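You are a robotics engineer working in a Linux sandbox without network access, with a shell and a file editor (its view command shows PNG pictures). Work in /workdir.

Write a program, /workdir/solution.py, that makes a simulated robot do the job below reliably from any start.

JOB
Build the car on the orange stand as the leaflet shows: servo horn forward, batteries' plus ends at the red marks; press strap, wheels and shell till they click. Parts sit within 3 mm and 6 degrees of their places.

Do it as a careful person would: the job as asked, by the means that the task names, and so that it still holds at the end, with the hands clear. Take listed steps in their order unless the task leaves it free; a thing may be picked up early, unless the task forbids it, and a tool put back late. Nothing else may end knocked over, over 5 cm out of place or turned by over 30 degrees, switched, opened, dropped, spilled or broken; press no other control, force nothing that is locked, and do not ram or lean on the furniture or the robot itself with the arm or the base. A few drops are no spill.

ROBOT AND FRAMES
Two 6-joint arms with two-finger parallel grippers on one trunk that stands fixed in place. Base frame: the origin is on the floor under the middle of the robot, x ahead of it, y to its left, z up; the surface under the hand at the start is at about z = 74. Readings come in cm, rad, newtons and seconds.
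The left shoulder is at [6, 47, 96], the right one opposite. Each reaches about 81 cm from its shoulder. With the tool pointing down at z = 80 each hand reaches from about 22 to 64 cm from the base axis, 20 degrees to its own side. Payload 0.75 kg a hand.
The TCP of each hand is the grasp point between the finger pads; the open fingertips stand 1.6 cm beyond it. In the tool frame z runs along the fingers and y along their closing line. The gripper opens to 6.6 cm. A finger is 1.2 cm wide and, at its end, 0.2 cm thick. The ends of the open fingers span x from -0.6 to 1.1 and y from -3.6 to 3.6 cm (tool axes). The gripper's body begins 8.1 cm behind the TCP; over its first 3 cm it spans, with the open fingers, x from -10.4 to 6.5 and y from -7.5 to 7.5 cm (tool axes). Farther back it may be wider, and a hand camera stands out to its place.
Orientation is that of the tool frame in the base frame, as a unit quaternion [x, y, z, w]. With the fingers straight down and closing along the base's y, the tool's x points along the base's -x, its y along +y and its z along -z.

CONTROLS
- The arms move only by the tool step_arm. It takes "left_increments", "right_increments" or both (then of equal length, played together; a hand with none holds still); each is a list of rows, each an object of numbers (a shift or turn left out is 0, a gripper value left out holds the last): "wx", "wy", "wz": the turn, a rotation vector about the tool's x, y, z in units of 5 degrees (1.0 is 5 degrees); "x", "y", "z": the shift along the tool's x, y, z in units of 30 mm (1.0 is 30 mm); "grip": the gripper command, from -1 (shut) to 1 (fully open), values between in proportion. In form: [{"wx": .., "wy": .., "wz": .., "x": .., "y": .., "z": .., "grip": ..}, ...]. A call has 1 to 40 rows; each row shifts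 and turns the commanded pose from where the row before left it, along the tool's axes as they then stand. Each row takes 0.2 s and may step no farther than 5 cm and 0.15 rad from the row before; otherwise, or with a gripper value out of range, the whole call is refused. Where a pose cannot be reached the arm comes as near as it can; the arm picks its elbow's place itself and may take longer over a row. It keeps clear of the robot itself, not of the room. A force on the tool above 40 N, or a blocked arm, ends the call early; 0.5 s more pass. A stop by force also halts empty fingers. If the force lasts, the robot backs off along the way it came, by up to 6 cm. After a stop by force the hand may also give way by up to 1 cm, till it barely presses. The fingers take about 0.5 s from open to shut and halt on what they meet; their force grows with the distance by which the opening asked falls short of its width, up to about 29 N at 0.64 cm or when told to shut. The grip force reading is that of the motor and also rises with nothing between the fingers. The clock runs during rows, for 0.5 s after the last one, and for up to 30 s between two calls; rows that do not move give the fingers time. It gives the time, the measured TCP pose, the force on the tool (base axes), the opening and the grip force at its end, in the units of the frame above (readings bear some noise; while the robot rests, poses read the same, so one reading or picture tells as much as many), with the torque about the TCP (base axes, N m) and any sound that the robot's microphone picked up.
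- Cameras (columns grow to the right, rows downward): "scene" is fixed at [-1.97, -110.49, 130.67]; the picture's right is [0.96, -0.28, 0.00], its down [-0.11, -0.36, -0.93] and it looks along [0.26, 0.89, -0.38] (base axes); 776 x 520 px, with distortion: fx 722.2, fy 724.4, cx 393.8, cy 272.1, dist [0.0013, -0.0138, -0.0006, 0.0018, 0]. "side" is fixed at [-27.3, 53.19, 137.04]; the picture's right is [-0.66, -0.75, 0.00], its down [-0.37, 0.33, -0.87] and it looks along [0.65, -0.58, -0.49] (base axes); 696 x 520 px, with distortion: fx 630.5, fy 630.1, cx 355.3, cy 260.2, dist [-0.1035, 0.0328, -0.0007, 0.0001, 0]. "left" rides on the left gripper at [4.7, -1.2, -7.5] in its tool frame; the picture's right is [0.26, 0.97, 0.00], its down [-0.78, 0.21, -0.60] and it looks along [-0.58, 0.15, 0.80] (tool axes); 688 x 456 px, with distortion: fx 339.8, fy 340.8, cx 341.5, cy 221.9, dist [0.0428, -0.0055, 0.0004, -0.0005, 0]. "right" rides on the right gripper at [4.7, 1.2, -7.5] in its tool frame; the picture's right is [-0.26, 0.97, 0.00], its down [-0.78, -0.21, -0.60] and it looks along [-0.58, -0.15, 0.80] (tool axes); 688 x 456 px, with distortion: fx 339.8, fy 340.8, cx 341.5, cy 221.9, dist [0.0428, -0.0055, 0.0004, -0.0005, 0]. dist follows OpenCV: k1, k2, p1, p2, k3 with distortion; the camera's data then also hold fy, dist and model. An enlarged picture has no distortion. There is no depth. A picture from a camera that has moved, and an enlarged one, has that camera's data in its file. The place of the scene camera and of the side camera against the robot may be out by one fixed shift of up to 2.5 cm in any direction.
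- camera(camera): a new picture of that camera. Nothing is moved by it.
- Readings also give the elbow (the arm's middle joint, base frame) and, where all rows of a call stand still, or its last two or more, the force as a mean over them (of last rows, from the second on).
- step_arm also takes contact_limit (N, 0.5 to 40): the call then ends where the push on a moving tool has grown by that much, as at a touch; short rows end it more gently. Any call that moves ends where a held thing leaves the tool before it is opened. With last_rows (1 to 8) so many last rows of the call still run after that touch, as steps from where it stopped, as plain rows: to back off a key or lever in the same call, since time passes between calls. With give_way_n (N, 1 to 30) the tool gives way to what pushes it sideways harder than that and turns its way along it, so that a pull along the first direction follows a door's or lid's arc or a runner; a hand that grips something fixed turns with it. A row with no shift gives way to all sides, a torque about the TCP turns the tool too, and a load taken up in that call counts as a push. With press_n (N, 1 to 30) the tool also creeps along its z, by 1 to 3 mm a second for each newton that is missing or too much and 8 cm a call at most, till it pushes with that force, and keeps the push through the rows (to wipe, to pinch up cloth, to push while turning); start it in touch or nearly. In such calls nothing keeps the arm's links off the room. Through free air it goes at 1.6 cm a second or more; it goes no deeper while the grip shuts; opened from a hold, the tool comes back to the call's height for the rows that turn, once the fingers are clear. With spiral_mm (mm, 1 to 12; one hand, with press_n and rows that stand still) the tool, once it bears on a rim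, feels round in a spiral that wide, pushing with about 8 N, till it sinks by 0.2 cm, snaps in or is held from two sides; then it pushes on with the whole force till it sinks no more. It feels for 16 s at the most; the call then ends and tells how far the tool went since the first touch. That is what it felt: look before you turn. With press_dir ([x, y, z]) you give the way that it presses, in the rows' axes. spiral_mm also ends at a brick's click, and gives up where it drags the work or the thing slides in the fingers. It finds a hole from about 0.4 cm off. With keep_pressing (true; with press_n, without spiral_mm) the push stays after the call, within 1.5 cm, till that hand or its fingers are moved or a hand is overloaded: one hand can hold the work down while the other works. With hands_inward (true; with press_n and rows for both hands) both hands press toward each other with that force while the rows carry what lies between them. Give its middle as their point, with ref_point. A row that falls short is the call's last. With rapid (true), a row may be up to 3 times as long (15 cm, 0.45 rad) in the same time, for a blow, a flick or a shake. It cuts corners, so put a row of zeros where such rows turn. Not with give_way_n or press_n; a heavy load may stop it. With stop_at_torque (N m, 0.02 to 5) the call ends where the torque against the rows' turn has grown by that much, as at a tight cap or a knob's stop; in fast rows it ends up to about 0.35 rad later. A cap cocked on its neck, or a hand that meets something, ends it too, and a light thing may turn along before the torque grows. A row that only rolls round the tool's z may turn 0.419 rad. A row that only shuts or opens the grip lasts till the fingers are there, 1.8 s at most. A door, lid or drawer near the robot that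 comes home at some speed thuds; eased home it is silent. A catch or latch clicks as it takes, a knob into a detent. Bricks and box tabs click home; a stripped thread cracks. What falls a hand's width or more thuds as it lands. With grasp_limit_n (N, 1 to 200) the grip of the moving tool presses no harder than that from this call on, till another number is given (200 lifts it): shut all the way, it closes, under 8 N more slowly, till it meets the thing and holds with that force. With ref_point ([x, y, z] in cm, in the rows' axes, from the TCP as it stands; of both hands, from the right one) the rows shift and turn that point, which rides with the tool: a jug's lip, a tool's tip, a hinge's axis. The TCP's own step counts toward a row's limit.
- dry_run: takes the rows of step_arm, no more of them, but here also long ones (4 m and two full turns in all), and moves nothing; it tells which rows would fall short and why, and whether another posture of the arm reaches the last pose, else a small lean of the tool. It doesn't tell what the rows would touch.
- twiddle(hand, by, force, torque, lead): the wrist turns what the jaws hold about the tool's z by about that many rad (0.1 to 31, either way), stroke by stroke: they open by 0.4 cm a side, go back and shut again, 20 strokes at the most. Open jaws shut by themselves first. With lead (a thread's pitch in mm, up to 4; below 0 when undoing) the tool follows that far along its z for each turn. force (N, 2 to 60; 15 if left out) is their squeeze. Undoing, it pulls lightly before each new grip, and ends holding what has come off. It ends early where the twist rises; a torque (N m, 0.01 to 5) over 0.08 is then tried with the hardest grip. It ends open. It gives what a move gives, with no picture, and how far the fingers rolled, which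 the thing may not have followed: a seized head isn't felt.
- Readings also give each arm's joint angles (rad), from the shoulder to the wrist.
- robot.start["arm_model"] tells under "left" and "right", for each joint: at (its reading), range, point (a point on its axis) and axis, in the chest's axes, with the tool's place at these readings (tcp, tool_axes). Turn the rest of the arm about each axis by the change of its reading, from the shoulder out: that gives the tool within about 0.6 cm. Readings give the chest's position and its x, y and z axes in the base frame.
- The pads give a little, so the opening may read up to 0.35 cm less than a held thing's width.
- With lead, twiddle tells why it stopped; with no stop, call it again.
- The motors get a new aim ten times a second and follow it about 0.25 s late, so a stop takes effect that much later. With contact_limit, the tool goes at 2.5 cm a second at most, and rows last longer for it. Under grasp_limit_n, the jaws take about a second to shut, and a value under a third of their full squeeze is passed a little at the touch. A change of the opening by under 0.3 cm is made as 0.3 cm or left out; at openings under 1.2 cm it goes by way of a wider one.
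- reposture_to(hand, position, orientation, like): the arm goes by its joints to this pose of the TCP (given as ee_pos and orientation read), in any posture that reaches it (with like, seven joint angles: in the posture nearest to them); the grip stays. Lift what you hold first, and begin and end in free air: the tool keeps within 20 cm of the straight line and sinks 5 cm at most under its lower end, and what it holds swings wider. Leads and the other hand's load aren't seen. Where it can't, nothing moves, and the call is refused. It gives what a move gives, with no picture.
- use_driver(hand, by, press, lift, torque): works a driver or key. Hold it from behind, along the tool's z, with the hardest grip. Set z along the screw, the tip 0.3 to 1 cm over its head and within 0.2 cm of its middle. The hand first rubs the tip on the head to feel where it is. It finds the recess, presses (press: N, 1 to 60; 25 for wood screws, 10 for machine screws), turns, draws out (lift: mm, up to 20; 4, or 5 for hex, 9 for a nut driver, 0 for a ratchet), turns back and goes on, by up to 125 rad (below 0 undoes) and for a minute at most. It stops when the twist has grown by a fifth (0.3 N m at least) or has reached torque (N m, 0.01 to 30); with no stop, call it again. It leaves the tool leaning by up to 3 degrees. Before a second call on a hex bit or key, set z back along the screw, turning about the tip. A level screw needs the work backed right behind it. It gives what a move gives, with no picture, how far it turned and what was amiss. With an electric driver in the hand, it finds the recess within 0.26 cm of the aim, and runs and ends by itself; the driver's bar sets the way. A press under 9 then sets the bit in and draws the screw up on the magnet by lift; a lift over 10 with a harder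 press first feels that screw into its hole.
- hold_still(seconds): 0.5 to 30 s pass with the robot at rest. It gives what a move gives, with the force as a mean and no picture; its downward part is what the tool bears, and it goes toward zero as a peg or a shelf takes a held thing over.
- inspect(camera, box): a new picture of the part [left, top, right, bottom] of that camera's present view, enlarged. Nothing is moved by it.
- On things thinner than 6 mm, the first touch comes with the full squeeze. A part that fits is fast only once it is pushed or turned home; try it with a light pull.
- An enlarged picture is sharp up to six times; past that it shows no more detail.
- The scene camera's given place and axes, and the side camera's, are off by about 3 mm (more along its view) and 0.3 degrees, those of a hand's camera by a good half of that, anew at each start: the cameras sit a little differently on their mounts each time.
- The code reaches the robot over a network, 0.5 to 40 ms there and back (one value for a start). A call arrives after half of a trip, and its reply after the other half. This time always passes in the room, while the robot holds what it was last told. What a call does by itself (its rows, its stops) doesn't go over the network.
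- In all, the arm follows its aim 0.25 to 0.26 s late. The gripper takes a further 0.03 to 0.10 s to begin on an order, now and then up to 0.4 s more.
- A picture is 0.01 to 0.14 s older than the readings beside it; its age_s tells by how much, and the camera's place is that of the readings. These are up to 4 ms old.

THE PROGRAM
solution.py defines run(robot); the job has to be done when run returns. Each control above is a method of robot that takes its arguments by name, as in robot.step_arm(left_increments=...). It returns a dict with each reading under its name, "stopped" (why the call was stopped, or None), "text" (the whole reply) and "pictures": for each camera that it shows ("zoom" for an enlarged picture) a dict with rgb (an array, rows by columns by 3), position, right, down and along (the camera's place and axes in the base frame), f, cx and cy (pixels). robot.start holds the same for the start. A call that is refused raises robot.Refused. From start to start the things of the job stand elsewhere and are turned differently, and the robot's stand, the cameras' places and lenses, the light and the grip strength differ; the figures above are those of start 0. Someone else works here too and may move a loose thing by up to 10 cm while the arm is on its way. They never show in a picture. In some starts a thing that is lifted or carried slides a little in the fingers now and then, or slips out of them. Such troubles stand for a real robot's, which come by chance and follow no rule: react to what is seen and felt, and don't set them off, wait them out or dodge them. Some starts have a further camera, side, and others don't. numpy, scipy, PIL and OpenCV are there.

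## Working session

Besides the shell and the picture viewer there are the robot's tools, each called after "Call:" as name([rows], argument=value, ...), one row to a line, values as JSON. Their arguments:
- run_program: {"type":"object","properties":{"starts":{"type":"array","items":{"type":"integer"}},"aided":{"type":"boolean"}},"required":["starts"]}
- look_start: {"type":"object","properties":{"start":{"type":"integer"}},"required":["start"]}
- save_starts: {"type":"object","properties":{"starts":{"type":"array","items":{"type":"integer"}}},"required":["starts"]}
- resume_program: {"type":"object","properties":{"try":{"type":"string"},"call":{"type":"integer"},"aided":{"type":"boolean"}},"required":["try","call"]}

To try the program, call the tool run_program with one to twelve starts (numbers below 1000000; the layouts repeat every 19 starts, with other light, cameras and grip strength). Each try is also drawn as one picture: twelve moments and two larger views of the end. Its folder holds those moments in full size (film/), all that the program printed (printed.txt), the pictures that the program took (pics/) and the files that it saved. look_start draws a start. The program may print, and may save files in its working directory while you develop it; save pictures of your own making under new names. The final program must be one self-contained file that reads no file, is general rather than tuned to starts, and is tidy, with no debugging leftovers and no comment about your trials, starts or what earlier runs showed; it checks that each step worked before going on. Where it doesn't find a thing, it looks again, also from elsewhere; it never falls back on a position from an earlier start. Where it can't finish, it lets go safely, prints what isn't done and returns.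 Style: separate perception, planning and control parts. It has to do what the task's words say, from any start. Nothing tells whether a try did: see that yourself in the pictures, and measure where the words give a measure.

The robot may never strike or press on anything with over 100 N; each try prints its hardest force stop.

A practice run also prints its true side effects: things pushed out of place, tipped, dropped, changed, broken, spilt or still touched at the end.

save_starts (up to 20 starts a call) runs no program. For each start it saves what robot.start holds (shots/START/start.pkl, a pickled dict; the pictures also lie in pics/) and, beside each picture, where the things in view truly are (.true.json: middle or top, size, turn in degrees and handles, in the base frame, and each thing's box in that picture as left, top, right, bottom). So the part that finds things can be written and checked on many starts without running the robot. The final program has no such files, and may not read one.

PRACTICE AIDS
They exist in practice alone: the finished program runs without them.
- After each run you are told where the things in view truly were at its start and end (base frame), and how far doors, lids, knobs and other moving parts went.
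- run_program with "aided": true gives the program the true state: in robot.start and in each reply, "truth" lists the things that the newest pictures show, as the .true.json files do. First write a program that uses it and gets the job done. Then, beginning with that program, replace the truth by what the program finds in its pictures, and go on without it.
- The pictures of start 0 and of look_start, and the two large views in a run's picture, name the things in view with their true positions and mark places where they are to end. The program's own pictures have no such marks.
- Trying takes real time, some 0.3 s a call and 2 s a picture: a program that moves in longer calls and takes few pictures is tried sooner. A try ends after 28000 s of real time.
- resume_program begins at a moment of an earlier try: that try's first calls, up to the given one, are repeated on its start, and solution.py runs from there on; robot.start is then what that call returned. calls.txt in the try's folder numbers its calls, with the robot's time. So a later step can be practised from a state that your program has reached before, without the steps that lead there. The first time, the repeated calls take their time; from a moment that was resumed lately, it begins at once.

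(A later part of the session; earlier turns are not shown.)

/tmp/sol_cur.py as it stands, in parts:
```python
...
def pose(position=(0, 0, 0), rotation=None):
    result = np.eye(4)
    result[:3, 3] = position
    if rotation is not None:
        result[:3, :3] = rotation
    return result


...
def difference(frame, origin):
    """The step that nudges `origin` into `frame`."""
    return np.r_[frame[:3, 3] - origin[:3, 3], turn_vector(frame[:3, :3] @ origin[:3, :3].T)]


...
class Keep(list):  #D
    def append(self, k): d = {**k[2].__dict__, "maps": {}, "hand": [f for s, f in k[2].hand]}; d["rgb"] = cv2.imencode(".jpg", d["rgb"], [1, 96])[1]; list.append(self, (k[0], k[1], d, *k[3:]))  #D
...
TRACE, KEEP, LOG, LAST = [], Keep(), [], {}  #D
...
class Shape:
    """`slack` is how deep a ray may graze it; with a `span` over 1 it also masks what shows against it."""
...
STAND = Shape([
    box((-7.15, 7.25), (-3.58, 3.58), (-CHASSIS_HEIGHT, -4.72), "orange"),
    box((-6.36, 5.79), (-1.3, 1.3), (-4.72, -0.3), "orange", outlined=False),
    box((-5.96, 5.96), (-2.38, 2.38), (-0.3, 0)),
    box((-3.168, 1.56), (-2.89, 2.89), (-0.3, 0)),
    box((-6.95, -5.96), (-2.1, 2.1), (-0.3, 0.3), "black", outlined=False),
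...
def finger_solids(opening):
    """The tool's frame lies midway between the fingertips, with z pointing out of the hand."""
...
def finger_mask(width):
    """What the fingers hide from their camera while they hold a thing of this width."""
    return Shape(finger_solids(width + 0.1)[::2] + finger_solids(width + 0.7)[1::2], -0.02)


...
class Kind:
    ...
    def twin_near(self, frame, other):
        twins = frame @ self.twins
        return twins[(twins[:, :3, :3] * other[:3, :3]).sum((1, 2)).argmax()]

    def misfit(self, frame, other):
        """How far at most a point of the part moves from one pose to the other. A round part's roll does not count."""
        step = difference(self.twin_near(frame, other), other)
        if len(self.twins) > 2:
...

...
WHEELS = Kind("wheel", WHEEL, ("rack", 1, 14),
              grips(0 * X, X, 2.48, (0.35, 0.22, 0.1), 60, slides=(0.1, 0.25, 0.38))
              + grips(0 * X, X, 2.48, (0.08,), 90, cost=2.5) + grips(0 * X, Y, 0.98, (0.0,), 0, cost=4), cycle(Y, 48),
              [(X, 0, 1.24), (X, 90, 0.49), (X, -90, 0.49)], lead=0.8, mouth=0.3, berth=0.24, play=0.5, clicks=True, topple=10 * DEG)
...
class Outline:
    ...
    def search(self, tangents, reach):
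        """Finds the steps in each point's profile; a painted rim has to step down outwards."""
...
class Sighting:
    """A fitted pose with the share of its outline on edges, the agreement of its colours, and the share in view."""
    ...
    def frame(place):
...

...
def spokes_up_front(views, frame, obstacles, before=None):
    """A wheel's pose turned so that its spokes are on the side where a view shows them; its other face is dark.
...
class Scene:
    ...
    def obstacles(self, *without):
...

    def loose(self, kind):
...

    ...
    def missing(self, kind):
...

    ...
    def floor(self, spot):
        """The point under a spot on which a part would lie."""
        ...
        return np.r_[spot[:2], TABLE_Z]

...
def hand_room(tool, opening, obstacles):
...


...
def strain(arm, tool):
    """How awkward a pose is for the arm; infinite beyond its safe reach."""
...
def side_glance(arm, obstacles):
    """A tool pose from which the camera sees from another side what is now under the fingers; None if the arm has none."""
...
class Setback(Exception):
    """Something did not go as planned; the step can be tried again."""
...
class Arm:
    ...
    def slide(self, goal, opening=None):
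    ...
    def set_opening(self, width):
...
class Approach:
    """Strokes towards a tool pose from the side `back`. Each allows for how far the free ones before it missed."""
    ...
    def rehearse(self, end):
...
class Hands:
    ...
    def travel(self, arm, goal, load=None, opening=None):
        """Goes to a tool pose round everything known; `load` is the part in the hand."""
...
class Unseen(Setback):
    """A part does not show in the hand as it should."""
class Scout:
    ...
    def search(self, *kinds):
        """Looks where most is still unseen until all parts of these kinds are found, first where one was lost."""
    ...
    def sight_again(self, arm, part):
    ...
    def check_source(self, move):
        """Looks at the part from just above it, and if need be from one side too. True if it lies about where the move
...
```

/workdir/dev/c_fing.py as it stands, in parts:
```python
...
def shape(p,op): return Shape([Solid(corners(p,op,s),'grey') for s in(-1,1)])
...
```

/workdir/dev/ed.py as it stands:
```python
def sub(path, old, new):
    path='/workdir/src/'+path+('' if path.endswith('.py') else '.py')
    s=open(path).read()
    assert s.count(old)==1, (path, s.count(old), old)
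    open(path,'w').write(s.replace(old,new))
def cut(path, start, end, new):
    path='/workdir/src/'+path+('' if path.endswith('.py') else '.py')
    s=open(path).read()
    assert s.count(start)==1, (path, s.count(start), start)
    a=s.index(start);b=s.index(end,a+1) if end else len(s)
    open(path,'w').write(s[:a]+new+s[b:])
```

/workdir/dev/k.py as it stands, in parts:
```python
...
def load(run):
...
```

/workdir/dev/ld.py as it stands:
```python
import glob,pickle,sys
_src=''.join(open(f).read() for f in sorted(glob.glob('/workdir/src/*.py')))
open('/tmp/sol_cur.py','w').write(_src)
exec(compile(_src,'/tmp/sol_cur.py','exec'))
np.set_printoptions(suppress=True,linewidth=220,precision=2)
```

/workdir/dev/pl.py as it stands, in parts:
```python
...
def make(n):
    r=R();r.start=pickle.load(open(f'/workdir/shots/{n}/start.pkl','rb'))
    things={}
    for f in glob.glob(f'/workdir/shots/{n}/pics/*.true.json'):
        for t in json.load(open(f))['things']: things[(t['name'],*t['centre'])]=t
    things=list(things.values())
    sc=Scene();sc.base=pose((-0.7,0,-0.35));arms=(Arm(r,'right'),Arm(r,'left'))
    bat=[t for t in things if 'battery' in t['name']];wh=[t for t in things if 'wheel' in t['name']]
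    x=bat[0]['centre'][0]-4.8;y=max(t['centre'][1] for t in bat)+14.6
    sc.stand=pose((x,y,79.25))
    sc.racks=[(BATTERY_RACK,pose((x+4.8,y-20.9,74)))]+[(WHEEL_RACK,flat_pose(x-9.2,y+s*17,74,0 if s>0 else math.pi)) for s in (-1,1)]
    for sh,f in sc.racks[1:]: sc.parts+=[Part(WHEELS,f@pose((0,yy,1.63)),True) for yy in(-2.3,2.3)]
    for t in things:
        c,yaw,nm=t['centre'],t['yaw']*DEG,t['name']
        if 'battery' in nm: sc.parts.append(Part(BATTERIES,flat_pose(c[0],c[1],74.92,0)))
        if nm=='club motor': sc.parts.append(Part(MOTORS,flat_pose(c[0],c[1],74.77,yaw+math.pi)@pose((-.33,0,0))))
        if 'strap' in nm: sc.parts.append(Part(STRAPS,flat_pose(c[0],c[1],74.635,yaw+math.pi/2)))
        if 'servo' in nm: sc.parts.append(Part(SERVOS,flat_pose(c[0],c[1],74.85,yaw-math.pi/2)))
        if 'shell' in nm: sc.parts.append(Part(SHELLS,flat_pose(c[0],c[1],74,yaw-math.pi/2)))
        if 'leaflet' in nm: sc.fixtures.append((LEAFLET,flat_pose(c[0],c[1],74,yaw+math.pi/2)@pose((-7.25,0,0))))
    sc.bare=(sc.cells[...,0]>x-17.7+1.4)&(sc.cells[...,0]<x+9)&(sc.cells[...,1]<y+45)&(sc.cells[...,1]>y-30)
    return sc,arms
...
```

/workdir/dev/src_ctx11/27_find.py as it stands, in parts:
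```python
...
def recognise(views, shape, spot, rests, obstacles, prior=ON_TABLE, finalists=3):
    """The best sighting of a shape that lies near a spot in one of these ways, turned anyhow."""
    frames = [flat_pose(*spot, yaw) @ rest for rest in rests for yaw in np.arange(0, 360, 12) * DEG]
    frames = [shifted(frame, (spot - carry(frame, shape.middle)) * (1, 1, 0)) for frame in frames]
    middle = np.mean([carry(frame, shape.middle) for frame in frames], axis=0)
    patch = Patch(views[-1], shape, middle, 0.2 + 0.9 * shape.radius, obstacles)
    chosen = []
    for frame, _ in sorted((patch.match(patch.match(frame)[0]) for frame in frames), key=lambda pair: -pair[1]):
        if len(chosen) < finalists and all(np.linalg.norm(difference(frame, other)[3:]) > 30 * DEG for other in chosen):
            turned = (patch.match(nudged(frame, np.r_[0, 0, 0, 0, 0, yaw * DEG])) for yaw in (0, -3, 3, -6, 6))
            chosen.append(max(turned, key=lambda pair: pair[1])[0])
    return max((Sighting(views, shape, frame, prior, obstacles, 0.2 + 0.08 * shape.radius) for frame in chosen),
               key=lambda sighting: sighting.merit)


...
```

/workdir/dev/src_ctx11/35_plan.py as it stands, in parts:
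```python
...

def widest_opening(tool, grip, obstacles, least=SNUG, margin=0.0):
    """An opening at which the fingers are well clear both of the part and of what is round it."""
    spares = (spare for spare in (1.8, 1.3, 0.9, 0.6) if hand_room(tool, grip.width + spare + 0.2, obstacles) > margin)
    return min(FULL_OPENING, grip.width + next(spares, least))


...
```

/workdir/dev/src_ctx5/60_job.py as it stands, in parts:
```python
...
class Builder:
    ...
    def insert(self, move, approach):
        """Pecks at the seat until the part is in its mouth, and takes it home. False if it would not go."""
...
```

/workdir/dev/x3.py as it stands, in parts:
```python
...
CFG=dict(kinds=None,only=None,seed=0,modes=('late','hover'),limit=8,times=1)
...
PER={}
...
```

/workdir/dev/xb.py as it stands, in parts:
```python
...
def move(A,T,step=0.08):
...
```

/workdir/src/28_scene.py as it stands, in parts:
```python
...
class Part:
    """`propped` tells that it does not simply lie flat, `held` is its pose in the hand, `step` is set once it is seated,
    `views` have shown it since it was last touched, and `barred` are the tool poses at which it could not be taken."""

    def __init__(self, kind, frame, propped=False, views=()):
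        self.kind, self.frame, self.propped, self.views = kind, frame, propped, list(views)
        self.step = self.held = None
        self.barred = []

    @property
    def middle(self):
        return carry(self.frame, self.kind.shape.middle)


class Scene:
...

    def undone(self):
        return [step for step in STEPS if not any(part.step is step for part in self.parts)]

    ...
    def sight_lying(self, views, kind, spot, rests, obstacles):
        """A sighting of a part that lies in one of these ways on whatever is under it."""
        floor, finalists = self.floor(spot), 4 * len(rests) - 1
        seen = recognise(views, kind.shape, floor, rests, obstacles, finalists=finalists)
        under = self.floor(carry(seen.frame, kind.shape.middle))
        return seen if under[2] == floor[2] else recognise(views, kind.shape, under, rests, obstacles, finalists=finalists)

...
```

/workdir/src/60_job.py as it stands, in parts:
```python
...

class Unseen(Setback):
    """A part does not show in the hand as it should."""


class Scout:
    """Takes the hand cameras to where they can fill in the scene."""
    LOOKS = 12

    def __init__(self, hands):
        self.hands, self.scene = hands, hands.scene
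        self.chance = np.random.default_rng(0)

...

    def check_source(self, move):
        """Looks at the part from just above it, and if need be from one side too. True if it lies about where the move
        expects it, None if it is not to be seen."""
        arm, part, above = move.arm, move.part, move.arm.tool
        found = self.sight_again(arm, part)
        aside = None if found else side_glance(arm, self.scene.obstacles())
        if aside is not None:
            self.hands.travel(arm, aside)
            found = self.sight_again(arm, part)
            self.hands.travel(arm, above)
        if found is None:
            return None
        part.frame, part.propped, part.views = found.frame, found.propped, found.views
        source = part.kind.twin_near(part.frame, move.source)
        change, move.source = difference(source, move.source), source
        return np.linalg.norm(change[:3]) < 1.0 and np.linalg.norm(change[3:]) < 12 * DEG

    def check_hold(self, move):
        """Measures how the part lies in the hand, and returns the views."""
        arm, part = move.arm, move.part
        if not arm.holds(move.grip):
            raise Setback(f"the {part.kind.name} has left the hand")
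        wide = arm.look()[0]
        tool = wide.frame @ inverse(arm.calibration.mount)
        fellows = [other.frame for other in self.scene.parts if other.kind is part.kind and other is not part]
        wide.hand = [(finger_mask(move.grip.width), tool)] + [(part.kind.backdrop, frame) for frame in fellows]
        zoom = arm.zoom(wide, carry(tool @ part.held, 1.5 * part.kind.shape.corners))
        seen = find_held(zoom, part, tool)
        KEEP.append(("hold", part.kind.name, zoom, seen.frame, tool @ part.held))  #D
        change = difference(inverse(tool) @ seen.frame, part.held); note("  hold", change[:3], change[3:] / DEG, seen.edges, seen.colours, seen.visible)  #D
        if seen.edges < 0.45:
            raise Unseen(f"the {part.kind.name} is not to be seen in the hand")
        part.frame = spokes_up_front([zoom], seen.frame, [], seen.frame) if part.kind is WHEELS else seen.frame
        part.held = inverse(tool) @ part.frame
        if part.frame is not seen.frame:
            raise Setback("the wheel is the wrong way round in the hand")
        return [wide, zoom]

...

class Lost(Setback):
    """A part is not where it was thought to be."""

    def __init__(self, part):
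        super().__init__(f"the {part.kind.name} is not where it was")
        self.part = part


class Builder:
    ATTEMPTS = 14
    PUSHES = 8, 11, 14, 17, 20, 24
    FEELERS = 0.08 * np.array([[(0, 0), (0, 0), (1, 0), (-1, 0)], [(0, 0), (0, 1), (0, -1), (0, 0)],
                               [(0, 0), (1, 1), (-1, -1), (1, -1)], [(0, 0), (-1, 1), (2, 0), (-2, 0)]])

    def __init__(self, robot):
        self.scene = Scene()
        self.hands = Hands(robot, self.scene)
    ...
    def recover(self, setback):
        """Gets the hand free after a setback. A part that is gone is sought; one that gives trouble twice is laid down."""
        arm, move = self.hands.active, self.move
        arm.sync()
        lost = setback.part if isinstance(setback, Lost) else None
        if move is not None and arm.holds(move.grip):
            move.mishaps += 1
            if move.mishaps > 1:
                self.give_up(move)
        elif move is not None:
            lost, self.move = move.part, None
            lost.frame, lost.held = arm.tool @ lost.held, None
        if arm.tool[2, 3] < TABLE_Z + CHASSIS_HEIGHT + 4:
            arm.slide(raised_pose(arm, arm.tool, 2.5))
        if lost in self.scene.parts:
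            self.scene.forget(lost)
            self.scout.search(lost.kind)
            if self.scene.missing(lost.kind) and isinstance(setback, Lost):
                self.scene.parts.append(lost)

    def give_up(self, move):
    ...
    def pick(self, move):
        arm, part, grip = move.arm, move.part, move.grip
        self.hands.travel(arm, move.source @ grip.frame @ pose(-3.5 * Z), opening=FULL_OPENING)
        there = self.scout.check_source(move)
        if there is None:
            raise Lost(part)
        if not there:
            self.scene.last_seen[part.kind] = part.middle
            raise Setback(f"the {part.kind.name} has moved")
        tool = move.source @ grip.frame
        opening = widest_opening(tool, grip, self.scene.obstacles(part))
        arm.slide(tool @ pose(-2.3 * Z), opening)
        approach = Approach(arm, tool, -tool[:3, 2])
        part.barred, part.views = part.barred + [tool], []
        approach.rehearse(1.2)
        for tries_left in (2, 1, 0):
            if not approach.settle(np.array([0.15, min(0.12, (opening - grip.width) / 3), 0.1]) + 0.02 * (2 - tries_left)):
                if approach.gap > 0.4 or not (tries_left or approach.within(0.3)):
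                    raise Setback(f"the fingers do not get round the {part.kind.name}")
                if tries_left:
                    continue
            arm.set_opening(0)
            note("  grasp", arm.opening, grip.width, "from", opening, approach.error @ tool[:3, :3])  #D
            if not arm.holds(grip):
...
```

View /workdir/dev/s.png

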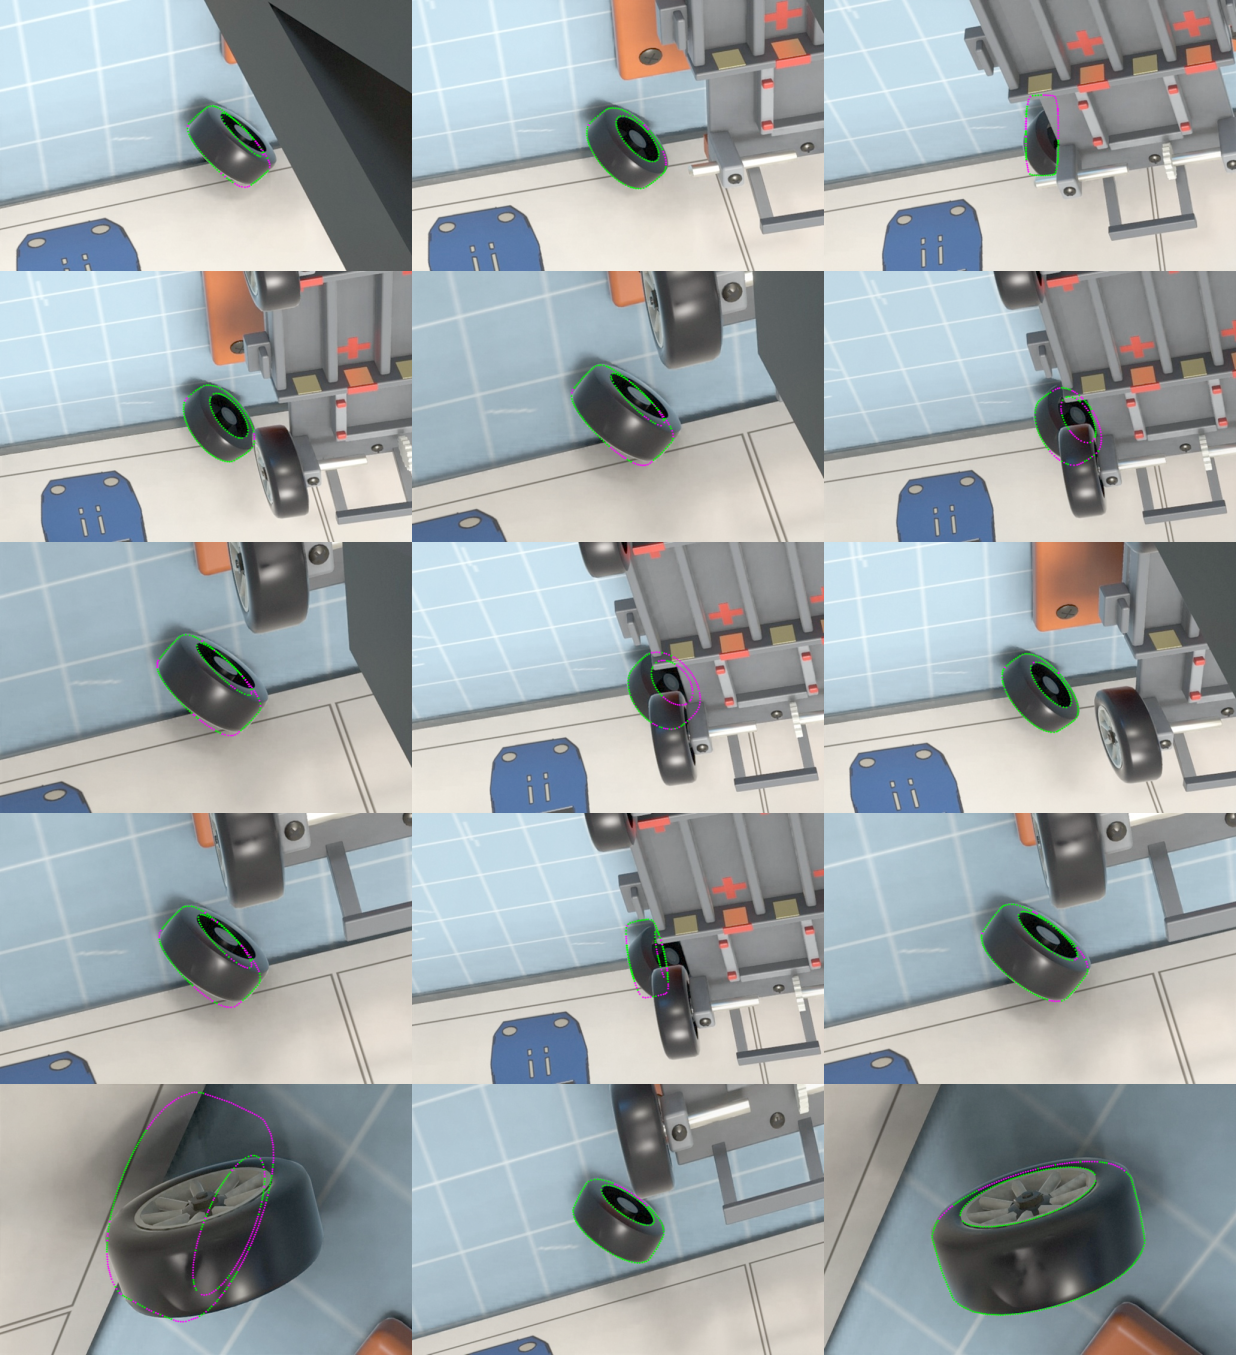

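```bash
cd /workdir; cat > dev/e1.py <<'E'
from ed import *
sub('28_scene','floor, finalists = self.floor(spot), 4 * len(rests) - 1','floor, finalists = self.floor(spot), 12 if kind is WHEELS else 4 * len(rests) - 1')
sub('27_find','''    return max((Sighting(views, shape, frame, prior, obstacles, 0.2 + 0.08 * shape.radius) for frame in chosen),
               key=lambda sighting: sighting.merit)
''','''    sightings = [Sighting(views, shape, frame, prior, obstacles, 0.2 + 0.08 * shape.radius) for frame in chosen]
    sightings += [Sighting(views, shape, seen.frame, prior, obstacles, 0.2) for seen in sorted(sightings, key=lambda seen: -seen.merit)[:2]]
    return max(sightings, key=lambda seen: seen.merit)
''')
sub('35_plan','''def widest_opening(''','''def hover_pose(arm, tool, obstacles):
    """The nearest pose behind a tool pose at which the hand has room to open fully."""
    hovers = [tool @ pose(-distance * Z) for distance in (3.5, 5, 6.5, 8)]
    return next((hover for hover in hovers if hand_room(hover, FULL_OPENING, obstacles) > 0 and strain(arm, hover) < np.inf), hovers[0])


def widest_opening(''')
sub('60_job','''        self.hands.travel(arm, move.source @ grip.frame @ pose(-3.5 * Z), opening=FULL_OPENING)
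        there = self.scout.check_source(move)
        if there is None:
            raise Lost(part)
        if not there:
            self.scene.last_seen[part.kind] = part.middle
            raise Setback(f"the {part.kind.name} has moved")
        tool = move.source @ grip.frame
        opening = widest_opening(tool, grip, self.scene.obstacles(part))
        arm.slide(tool @ pose(-2.3 * Z), opening)
        approach = Approach(arm, tool, -tool[:3, 2])
        part.barred, part.views = part.barred + [tool], []
        approach.rehearse(1.2)
''','''        part.barred.append(move.source @ grip.frame)
        self.hands.travel(arm, hover_pose(arm, part.barred[-1], self.scene.obstacles()), opening=FULL_OPENING)
        self.scout.check_source(move)
        tool = move.source @ grip.frame
        opening = widest_opening(tool, grip, self.scene.obstacles(part))
        if hand_room(tool @ pose(-2.3 * Z), FULL_OPENING, self.scene.obstacles(part)) < 0.3:
            arm.set_opening(opening)
        arm.slide(tool @ pose(-2.3 * Z), opening)
        approach = Approach(arm, tool, -tool[:3, 2])
        part.views, part.confirmed = [], False
        approach.rehearse(1.2)
''')
cut('60_job','    def check_source','    def check_hold','''    def check_source(self, move):
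        """Looks at the part from just above it, and if need be from one side too, and sets the move right by it."""
        arm, part, above = move.arm, move.part, move.arm.tool
        found = self.sight_again(arm, part)
        aside = None if found else side_glance(arm, self.scene.obstacles())
        if aside is not None:
            self.hands.travel(arm, aside)
            found = self.sight_again(arm, part)
            self.hands.travel(arm, above)
        if found is None and not part.confirmed:
            raise Lost(part)
        if found is not None:
            part.frame, part.propped, part.views = found.frame, found.propped, found.views
        source = part.kind.twin_near(part.frame, move.source)
        change, move.source = difference(source, move.source), source
        if np.linalg.norm(change[:3]) > 1.0 or np.linalg.norm(change[3:]) > 12 * DEG:
            part.barred, self.scene.last_seen[part.kind] = [], part.middle
            raise Setback(f"the {part.kind.name} has moved")

''')
sub('60_job','''class Unseen(Setback):
    """A part does not show in the hand as it should."""
''','''class Unseen(Setback):
    """A part does not show in the hand as it should."""


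class Lost(Setback):
    """A part is not where it was thought to be."""

    def __init__(self, part):
        super().__init__(f"the {part.kind.name} is not where it was")
        self.part = part
''')
sub('60_job','''class Lost(Setback):
    """A part is not where it was thought to be."""

    def __init__(self, part):
        super().__init__(f"the {part.kind.name} is not where it was")
        self.part = part


class Builder''','class Builder')
sub('60_job','''            self.scout.search(lost.kind)
            if self.scene.missing(lost.kind) and isinstance(setback, Lost):
                self.scene.parts.append(lost)
''','''            self.scout.search(lost.kind)
            if isinstance(setback, Lost):
                self.scene.note_sought(lost)
''')
sub('28_scene','''    def undone(self):''','''    def note_sought(self, part):
        """After a search for a part that did not show from close by. It keeps its place unless it has turned up."""
        for other in self.loose(part.kind):
            other.confirmed |= part.kind.misfit(other.frame, part.frame) < 1.0
        if self.missing(part.kind):
            self.parts.append(part)

    def undone(self):''')
sub('28_scene','''    `views` have shown it since it was last touched, and `barred` are the tool poses at which it could not be taken."""
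''','''    `views` have shown it since it was last touched, `confirmed` tells that a search has found it in the same place again,
    and `barred` are the tool poses at which it could not be taken."""
''')
sub('28_scene','''        self.barred = []
''','''        self.confirmed, self.barred = False, []
''')
E
dev/r e1.py; dev/r t1.py | grep "^12"; sed -i "s/sc.base=pose((-0.7,0,-0.35));/sc.base=pose((-0.7,0,-0.35));/; s/    sc.racks=\[(BATTERY_RACK/    sc.fixtures=[(WALL,pose((x,y,74))),(CLUTTER,pose((x,y,74)))]\n    sc.racks=[(BATTERY_RACK/" dev/pl.py; T=550 dev/r pl.py $(seq 0 18)
```

```text
12 [ 48.73 -12.82  75.24] yaw 38 up 1.00  0.79 0.96 1.00 0.3
12 [ 48.73 -12.74  75.24] yaw -136 up 1.00  0.94 0.98 1.00 0.4
12 [ 47.93 -13.18  75.24] yaw -14 up 1.00  0.65 0.89 0.78 0.5
12 [ 48.71 -12.73  75.24] yaw 43 up 1.00  0.93 0.98 1.00 0.4
12 [ 48.69 -12.77  75.24] yaw -136 up 1.00  0.91 0.96 1.00 0.5
12 [ 48.78 -12.79  75.24] yaw -141 up 1.00  0.63 0.92 0.89 0.5
12 [ 48.69 -12.77  75.24] yaw -136 up 1.00  0.91 0.96 1.00 0.5
12 [ 48.77 -12.7   75.24] yaw -133 up 1.00  0.79 0.93 0.76 0.5
12 [ 48.72 -12.71  75.24] yaw -135 up 1.00  0.94 0.98 1.00 0.4
12 [ 48.74 -12.84  75.24] yaw -142 up 1.00  0.70 0.98 1.00 0.5
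12 [ 48.25 -13.2   75.24] yaw -176 up 1.00  0.62 0.89 0.98 0.5
12 [ 48.66 -12.75  75.24] yaw -135 up 1.00  0.88 0.95 1.00 0.5
12 [ 49.   -12.87  75.24] yaw -72 up 1.00  0.46 0.97 1.00 0.4
12 [ 47.84 -13.32  75.24] yaw 45 up 1.00  0.90 0.96 1.00 0.4
12 [ 47.78 -13.33  75.23] yaw -134 up 1.00  0.93 0.94 1.00 0.5
0 motL~3.1 motR0.9 strL~3.6 strR1.0 serR2.0 batR0.6 batR0.6 batR1.3 batR1.2 wheR1.3 wheR0.1 wheL2.0 wheL2.5 sheL~2.7 [26.5 -3.5] sheR0.7 t48
1 motL~5.3 motR2.7 strL~10.2 strR2.7 serR~6.7 serR0.1 batR2.1 batR3.2 batR1.4 batR2.0 wheR1.4 wheR1.7 wheR2.6 wheR5.2 sheL~13.6 [ 41.5 -10.5] sheR2.2 t57
2 motL~6.9 motR4.6 strL~7.3 strR5.2 serL~3.9 serR1.3 batR1.2 batR2.5 batR2.9 batR7.0 wheR1.4 wheR2.1 wheL3.4 wheL7.6 sheL~10.6 [36.5 -5.5] sheR4.3 t60
3 motR2.5 strL~2.6 strR0.6 serR0.4 batR0.4 batR0.5 batR1.4 batR1.0 wheR1.3 wheR0.1 wheR1.9 wheR1.7 sheL~2.8 [30.5 -1.5] sheR0.7 t44
4 motL~2.9 motR0.9 strR0.5 serL2.9 batR0.9 batR1.3 batR~3.8 batR1.0 batR1.9 wheR1.3 wheR0.1 wheL2.0 wheL2.5 sheL~2.8 [26.5 -1.5] sheR0.7 t57
5 motR5.5 strL~8.3 strR0.6 serR1.1 batR0.4 batR0.6 batR1.3 batR1.1 wheR1.4 wheR0.2 wheR1.5 wheR0.8 sheL~5.3 [41.5  0.5] sheR1.5 t33
6 motR0.3 strR~6.2 strR0.1 serR0.1 batR0.4 batR0.4 batR0.8 batR1.2 wheR1.4 wheR0.1 wheR1.3 wheR0.5 sheL~3.5 [37.  0.] sheR0.8 t34
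7 motR~6.5 motR3.3 strL3.0 serL0.4 batR1.1 batR1.3 batR1.4 batR3.2 wheR1.3 wheR0.7 wheL1.8 wheL0.7 sheL1.9 t42
8 motR0.4 strL~3.0 strR1.0 serR0.2 batR0.4 batR0.4 batR1.4 batR1.0 wheR1.4 wheR0.2 wheR2.3 wheR2.8 sheL~3.4 [31.5 -5.5] sheR0.6 t39
9 motL2.7 strL9.6 serL0.4 batR1.2 batR1.7 batR1.4 batR3.2 wheR1.3 wheR0.7 wheL1.8 wheL0.7 sheL1.9 t50
10 motR0.3 strR0.1 serR1.7 batR0.4 batR0.6 batR1.3 batR1.1 wheR1.4 wheR0.2 wheR1.5 wheR0.8 sheL~5.3 [41.5  0. ] sheR1.3 t29
11 motR2.9 strR0.1 serR1.0 batR0.4 batR0.6 batR1.3 batR1.0 wheR1.4 wheR0.1 wheR1.3 wheR0.5 sheL~3.5 [37.  3.] sheR1.2 t30
```

```bash
cd /workdir; (T=550 dev/r pl.py $(seq 12 18) > dev/pl.out 2>&1 &); cat > dev/t2.py <<'E'
from k import *
import ld
rows=[]
for d in sorted(glob.glob('/workdir/runs/03[6-9]_start*')+glob.glob('/workdir/runs/04*_start*')):
    try: K,T,S=load(d.split('/')[-1])
    except Exception as e: continue
    out=[]
    for k in K:
        if k[1]!='wheel' or k[0] not in('hold','identify'): continue
        v=k[2]
        if k[0]=='hold': v.hand=[(finger_mask(2.48),v.fingers[0])]+[(WHEELS.backdrop,f) for f in v.fingers[1:]];ob=[]
        else:
            v.hand=[(Shape(finger_solids(6.6),-0.08),v.fingers[0])];ob=[(STAND,S)]
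            if np.linalg.norm(v.frame[:3,3]-k[3][:3,3])>16: continue
        LOG.clear();f=spokes_up_front([v],k[3],ob,k[3])
        w=LOG[0].split() if LOG else None
        out.append(k[0][0]+(':-' if w is None else ':%s/%s'%(w[1],w[3])+('' if f is k[3] else 'T')))
    print(d.split('/')[-1],' '.join(out))
E
dev/r t2.py | cut -c1-420
```

```text
036_start102 
037_start102 
038_start4 
038_start7 
039_start102 
039_start129 i:1.40/40 h:0.95/40 i:1.34/40 h:0.97/40 i:-1.16/40 h:-0.70/40 i:0.96/40 h:0.81/40
039_start135 i:1.39/40 h:0.92/40 i:-0.42/40 h:-0.85/40 i:-0.25/40 h:-0.58/40 i:- h:-0.38/40
039_start144 i:1.33/40 h:0.95/40 i:1.38/40 h:0.96/40 i:-0.85/40 h:-0.60/40 i:-0.43/40 h:-0.35/40
040_start102 
040_start4 
040_start6 
040_start9 
041_start134 i:1.42/40 h:1.03/40 i:1.37/40 h:1.16/40 i:1.36/40 h:1.05/40 i:- h:0.53/40
041_start137 i:1.46/40 h:0.94/40 h:1.38/40 i:1.44/40 h:0.95/40 h:0.92/40 h:1.37/40 i:1.48/40 h:0.99/40 h:1.37/40 i:1.47/40 h:0.95/40 i:1.40/40 h:0.96/40 i:1.42/40 h:1.00/40 i:- h:-0.31/40
041_start140 i:1.53/40 h:0.89/40 i:1.43/40 h:1.12/40 i:1.44/40 h:0.94/40 i:1.39/40 h:1.18/40
041_start148 i:1.44/40 h:0.97/40 i:1.35/40 h:1.01/40 i:-1.01/40 h:-0.59/40 i:1.11/40 h:0.99/40
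042_start15 i:1.43/40 i:0.91/40 h:0.86/40 i:1.37/40 i:1.51/40 h:0.99/40 i:-0.14/40 i:-1.00/40 h:-0.56/40 i:0.64/40 i:0.77/40 h:1.02/40
042_start4 
042_start6 
042_start8 i:1.45/40 i:1.06/31T i:-0.41/27T i:-0.60/28 h:-0.72/40 i:1.40/40 i:1.04/40 h:1.00/40 i:-0.87/40 i:0.93/40 i:-1.13/40 h:-0.56/40 i:- h:0.80/40 i:- h:- i:-0.43/40T i:-0.58/40 h:-0.37/40
```

```bash
cd /workdir; sleep 200; cat dev/pl.out; cat solution.py
```

```text
12 motR6.7 strR0.5 serR0.1 batR0.7 batR0.9 batR1.4 batR1.9 wheR1.4 wheR0.4 wheR1.9 wheR2.2 sheL~10.5 [ 36.5 -10.5] sheR0.8 t31
13 motL~4.1 motR2.0 strL~8.4 strR2.4 serR3.8 batR0.4 batR1.2 batR1.4 batR1.6 wheR1.4 wheR0.9 wheR3.2 wheR5.7 sheL~5.6 [36.5 -5.5] sheR1.6 t44
14 motR4.1 strL~8.1 strR5.2 serL~3.5 serR1.3 batR1.4 batR~4.3 batR1.7 batR2.9 batR7.0 wheR1.4 wheR2.1 wheL3.4 wheL7.6 sheL~6.8 [36.5 -0.5] sheR4.2 t61
15 motL~3.0 motR0.8 strR0.8 serR0.1 batR0.4 batR0.4 batR1.3 batR1.0 wheR1.3 wheR0.1 wheR1.9 wheR1.7 sheL~2.8 [30.5 -1.5] sheR0.7 t42
import sys; sys.path.insert(0,'/workdir/dev')
from x3 import run, CFG, PER, x1
x1.WALL[0]=900
M=('late','hover','carry')
PER.update({6:dict(only=['servo','strap'],times=2,limit=5,modes=M,seed=3),8:dict(only=['wheel'],times=1,limit=7,modes=M,seed=3),
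 4:dict(only=['shell'],times=4,limit=4,modes=('late','carry'),seed=3),15:dict(only=['wheel'],times=1,limit=7,modes=('late','carry'),seed=4)})
```

```bash
cd /workdir; cat > solution.py <<'E'
import sys; sys.path.insert(0,'/workdir/dev')
from x3 import run, CFG, PER, x1
x1.WALL[0]=900
M=('late','hover','carry')
PER.update({12:dict(only=['motor','battery'],times=1,limit=6,modes=M,seed=3),13:dict(only=['shell'],times=3,limit=5,modes=M,seed=5),
 4:dict(only=['shell'],times=4,limit=4,modes=('late','carry'),seed=3),15:dict(only=['wheel'],times=1,limit=7,modes=('late','carry'),seed=4)})
E
sleep 60; cat dev/pl.out | tail -3
```

```text
16 motR0.2 strL~2.6 strR0.6 serR0.1 batR0.4 batR0.7 batR1.3 batR1.0 wheR1.3 wheR0.1 wheR1.9 wheR1.7 sheL~2.9 [30.5 -1.5] sheR0.7 t35
17 motL3.0 strL2.4 serL0.3 batR1.2 batR1.7 batR1.4 batR3.2 wheR1.3 wheR0.7 wheL1.8 wheL0.7 sheL1.9 t31
18 motL~2.9 motR0.8 strR0.5 serR0.2 batR0.5 batR0.7 batR1.4 batR1.0 wheR1.3 wheR0.1 wheR1.9 wheR1.7 sheL~2.9 [30.5 -1.5] sheR0.7 t28
```

Call:
run_program(starts=[4,15,12,13], aided=true)

```text
start 4: the program ran to its end; ended at 334 s after 182 calls; force stops 0; side effects: kit shell is still touched; picture: runs/043_start4/film.png
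truly, at the start (base frame, cm): club motor middle [27.8, 23.4, 74.8], turned -47.0 degrees; steering servo middle [39.9, 9.2, 74.9], turned -14.0 degrees; race battery middle [43.5, -19.6, 74.9], turned 90.0 degrees; race battery middle [43.5, -23.8, 74.9], turned 90.0 degrees; race battery middle [43.5, -28.0, 74.9], turned 90.0 degrees; race battery middle [43.5, -32.2, 74.9], turned 90.0 degrees; motor strap middle [26.9, -1.1, 74.6], turned -51.0 degrees; race wheel middle [29.5, -19.7, 75.6], turned 0.0 degrees; race wheel middle [29.5, -24.3, 75.6], turned 0.0 degrees; race wheel middle [29.5, 14.3, 75.6], turned -180.0 degrees; race wheel middle [29.5, 9.7, 75.6], turned -180.0 degrees; blue body shell middle [46.4, 27.0, 75.9], turned 107.0 degrees; model car leaflet middle [55.8, -5.7, 88.3], turned -91.0 degrees
truly, at the end (base frame, cm): club motor middle [27.8, 23.4, 74.8], turned -47.0 degrees; steering servo middle [39.7, 23.5, 74.9], turned 35.0 degrees; race battery middle [43.5, -19.6, 74.9], turned 90.0 degrees; race battery middle [43.5, -23.8, 74.9], turned 90.0 degrees; race battery middle [43.5, -28.0, 74.9], turned 90.0 degrees; race battery middle [43.5, -32.2, 74.9], turned 90.0 degrees; motor strap middle [26.9, -1.1, 74.6], turned -51.0 degrees; race wheel middle [29.5, -19.7, 75.6], turned 0.0 degrees; race wheel middle [29.5, -24.3, 75.6], turned 0.0 degrees; race wheel middle [29.5, 14.3, 75.6], turned -180.0 degrees; race wheel middle [29.5, 9.7, 75.6], turned -180.0 degrees; blue body shell middle [34.2, 2.6, 80.9], turned -81.0 degrees; model car leaflet middle [56.3, -5.7, 88.3], turned -92.0 degrees; white paint pot middle [53.8, -52.8, 76.2], turned -87.0 degrees; green paint pot middle [53.0, -58.0, 76.2], turned -85.0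 degrees; junior prize cup middle [46.5, -72.5, 78.9], turned -81.0 degrees
Stopped: body shell: there is no clear way for the hand
Stopped: there is no clear way for the hand
Not done: body shell
time 204 sim 333.9 moves 5 setbacks 12 MB 240

start 15: the program ran to its end; ended at 808 s after 378 calls; force stops 0; side effects: none; picture: runs/043_start15/film.png
truly, at the start (base frame, cm): club motor middle [26.8, 20.1, 74.8], turned -81.0 degrees; steering servo middle [29.4, -0.8, 74.9], turned 119.0 degrees; race battery middle [43.5, -24.6, 74.9], turned 90.0 degrees; race battery middle [43.5, -28.8, 74.9], turned 90.0 degrees; race battery middle [43.5, -33.0, 74.9], turned 90.0 degrees; race battery middle [43.5, -37.2, 74.9], turned 90.0 degrees; motor strap middle [37.3, -1.7, 74.6], turned -47.0 degrees; race wheel middle [29.5, -24.7, 75.6], turned 0.0 degrees; race wheel middle [29.5, -29.3, 75.6], turned 0.0 degrees; race wheel middle [29.5, 9.3, 75.6], turned 180.0 degrees; race wheel middle [29.5, 4.7, 75.6], turned 180.0 degrees; blue body shell middle [36.2, 34.7, 75.9], turned -73.0 degrees; model car leaflet middle [56.4, -6.0, 88.3], turned -89.0 degrees
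truly, at the end (base frame, cm): club motor middle [26.8, 20.1, 74.8], turned -81.0 degrees; steering servo middle [29.4, -0.8, 74.9], turned 119.0 degrees; race battery middle [43.5, -24.6, 74.9], turned 90.0 degrees; race battery middle [43.5, -28.8, 74.9], turned 90.0 degrees; race battery middle [43.5, -33.0, 74.9], turned 90.0 degrees; race battery middle [43.5, -37.2, 74.9], turned 90.0 degrees; motor strap middle [37.3, -1.7, 74.6], turned -47.0 degrees; race wheel middle [34.1, -13.0, 80.0], turned 0.0 degrees; race wheel middle [43.5, -13.0, 80.0], turned 180.0 degrees; race wheel middle [43.5, -7.0, 80.0], turned 0.0 degrees; race wheel middle [34.1, -7.0, 80.0], turned 0.0 degrees; blue body shell middle [36.2, 34.7, 75.9], turned -73.0 degrees; white paint pot middle [53.8, -57.8, 76.2], turned -87.0 degrees; green paint pot middle [53.0, -63.0, 76.2], turned -85.0 degrees; red paint pot middle [58.5, -55.5, 76.2], turned -110.0 degrees; blue paint pot middle [59.2, -60.0, 76.2], turned -115.0 degrees
The car is built.
time 672 sim 807.9 moves 11 setbacks 7 MB 241

start 12: the program ran to its end; ended at 680 s after 396 calls; force stops 0; side effects: none; picture: runs/043_start12/film.png
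truly, at the start (base frame, cm): club motor middle [50.1, 0.3, 74.8], turned -166.0 degrees; steering servo middle [36.9, -8.8, 74.9], turned -175.0 degrees; race battery middle [53.5, -29.6, 74.9], turned 90.0 degrees; race battery middle [53.5, -33.8, 74.9], turned 90.0 degrees; race battery middle [53.5, -38.0, 74.9], turned 90.0 degrees; race battery middle [53.5, -42.2, 74.9], turned 90.0 degrees; motor strap middle [32.8, -1.9, 74.6], turned -10.0 degrees; race wheel middle [39.5, -29.7, 75.6], turned 0.0 degrees; race wheel middle [39.5, -34.3, 75.6], turned 0.0 degrees; race wheel middle [39.5, 4.3, 75.6], turned 180.0 degrees; race wheel middle [39.5, -0.3, 75.6], turned 180.0 degrees; blue body shell middle [58.0, 18.1, 75.9], turned -1.0 degrees; model car leaflet middle [65.6, -19.4, 88.3], turned -89.0 degrees
truly, at the end (base frame, cm): club motor middle [52.2, -15.0, 80.0], turned -179.0 degrees; steering servo middle [36.9, -8.8, 74.9], turned -175.0 degrees; race battery middle [47.8, -17.1, 79.8], turned -90.0 degrees; race battery middle [47.8, -14.3, 79.8], turned -89.0 degrees; race battery middle [47.7, -13.0, 79.8], turned -90.0 degrees; race battery middle [47.7, -15.6, 79.8], turned 90.0 degrees; motor strap middle [32.8, -1.9, 74.6], turned -10.0 degrees; race wheel middle [39.5, -29.7, 75.6], turned 0.0 degrees; race wheel middle [39.5, -34.3, 75.6], turned 0.0 degrees; race wheel middle [39.5, 4.3, 75.6], turned 180.0 degrees; race wheel middle [39.5, -0.3, 75.6], turned 180.0 degrees; blue body shell middle [58.0, 18.1, 75.9], turned -1.0 degrees; white paint pot middle [63.8, -62.8, 76.2], turned -87.0 degrees; green paint pot middle [63.0, -68.0, 76.2], turned -85.0 degrees; model car leaflet middle [65.6, -19.4, 88.3], turned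 -89.0 degrees
The car is built.
time 385 sim 679.6 moves 11 setbacks 5 MB 302

start 13: the program ran to its end; ended at 590 s after 262 calls; force stops 0; side effects: none; picture: runs/043_start13/film.png
truly, at the start (base frame, cm): club motor middle [36.4, 14.0, 74.8], turned -9.0 degrees; steering servo middle [49.1, -1.6, 74.9], turned 13.0 degrees; race battery middle [53.5, -24.6, 74.9], turned 90.0 degrees; race battery middle [53.5, -28.8, 74.9], turned 90.0 degrees; race battery middle [53.5, -33.0, 74.9], turned 90.0 degrees; race battery middle [53.5, -37.2, 74.9], turned 90.0 degrees; motor strap middle [53.3, 3.7, 74.6], turned -114.0 degrees; race wheel middle [39.5, -24.7, 75.6], turned 0.0 degrees; race wheel middle [39.5, -29.3, 75.6], turned 0.0 degrees; race wheel middle [39.5, 9.3, 75.6], turned -180.0 degrees; race wheel middle [39.5, 4.7, 75.6], turned -180.0 degrees; blue body shell middle [51.1, 22.3, 75.9], turned -52.0 degrees; model car leaflet middle [66.4, -10.0, 88.3], turned -90.0 degrees
truly, at the end (base frame, cm): club motor middle [36.4, 14.0, 74.8], turned -9.0 degrees; steering servo middle [42.1, 4.5, 74.9], turned 1.0 degrees; race battery middle [53.5, -24.6, 74.9], turned 90.0 degrees; race battery middle [53.5, -28.8, 74.9], turned 90.0 degrees; race battery middle [53.5, -33.0, 74.9], turned 90.0 degrees; race battery middle [53.5, -37.2, 74.9], turned 90.0 degrees; motor strap middle [53.3, 7.2, 74.6], turned -135.0 degrees; race wheel middle [39.5, -24.7, 75.6], turned 0.0 degrees; race wheel middle [39.5, -29.3, 75.6], turned 0.0 degrees; race wheel middle [39.5, 9.3, 75.6], turned -180.0 degrees; race wheel middle [39.5, 4.7, 75.6], turned -180.0 degrees; blue body shell middle [48.7, -10.0, 81.1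], turned 90.0 degrees; white paint pot middle [63.8, -57.8, 76.2], turned -87.0 degrees; green paint pot middle [63.0, -63.0, 76.2], turned -85.0 degrees; junior prize cup middle [56.5, -77.5, 78.9], turned -81.0 degrees
The car is built.
time 350 sim 589.7 moves 8 setbacks 4 MB 269
```

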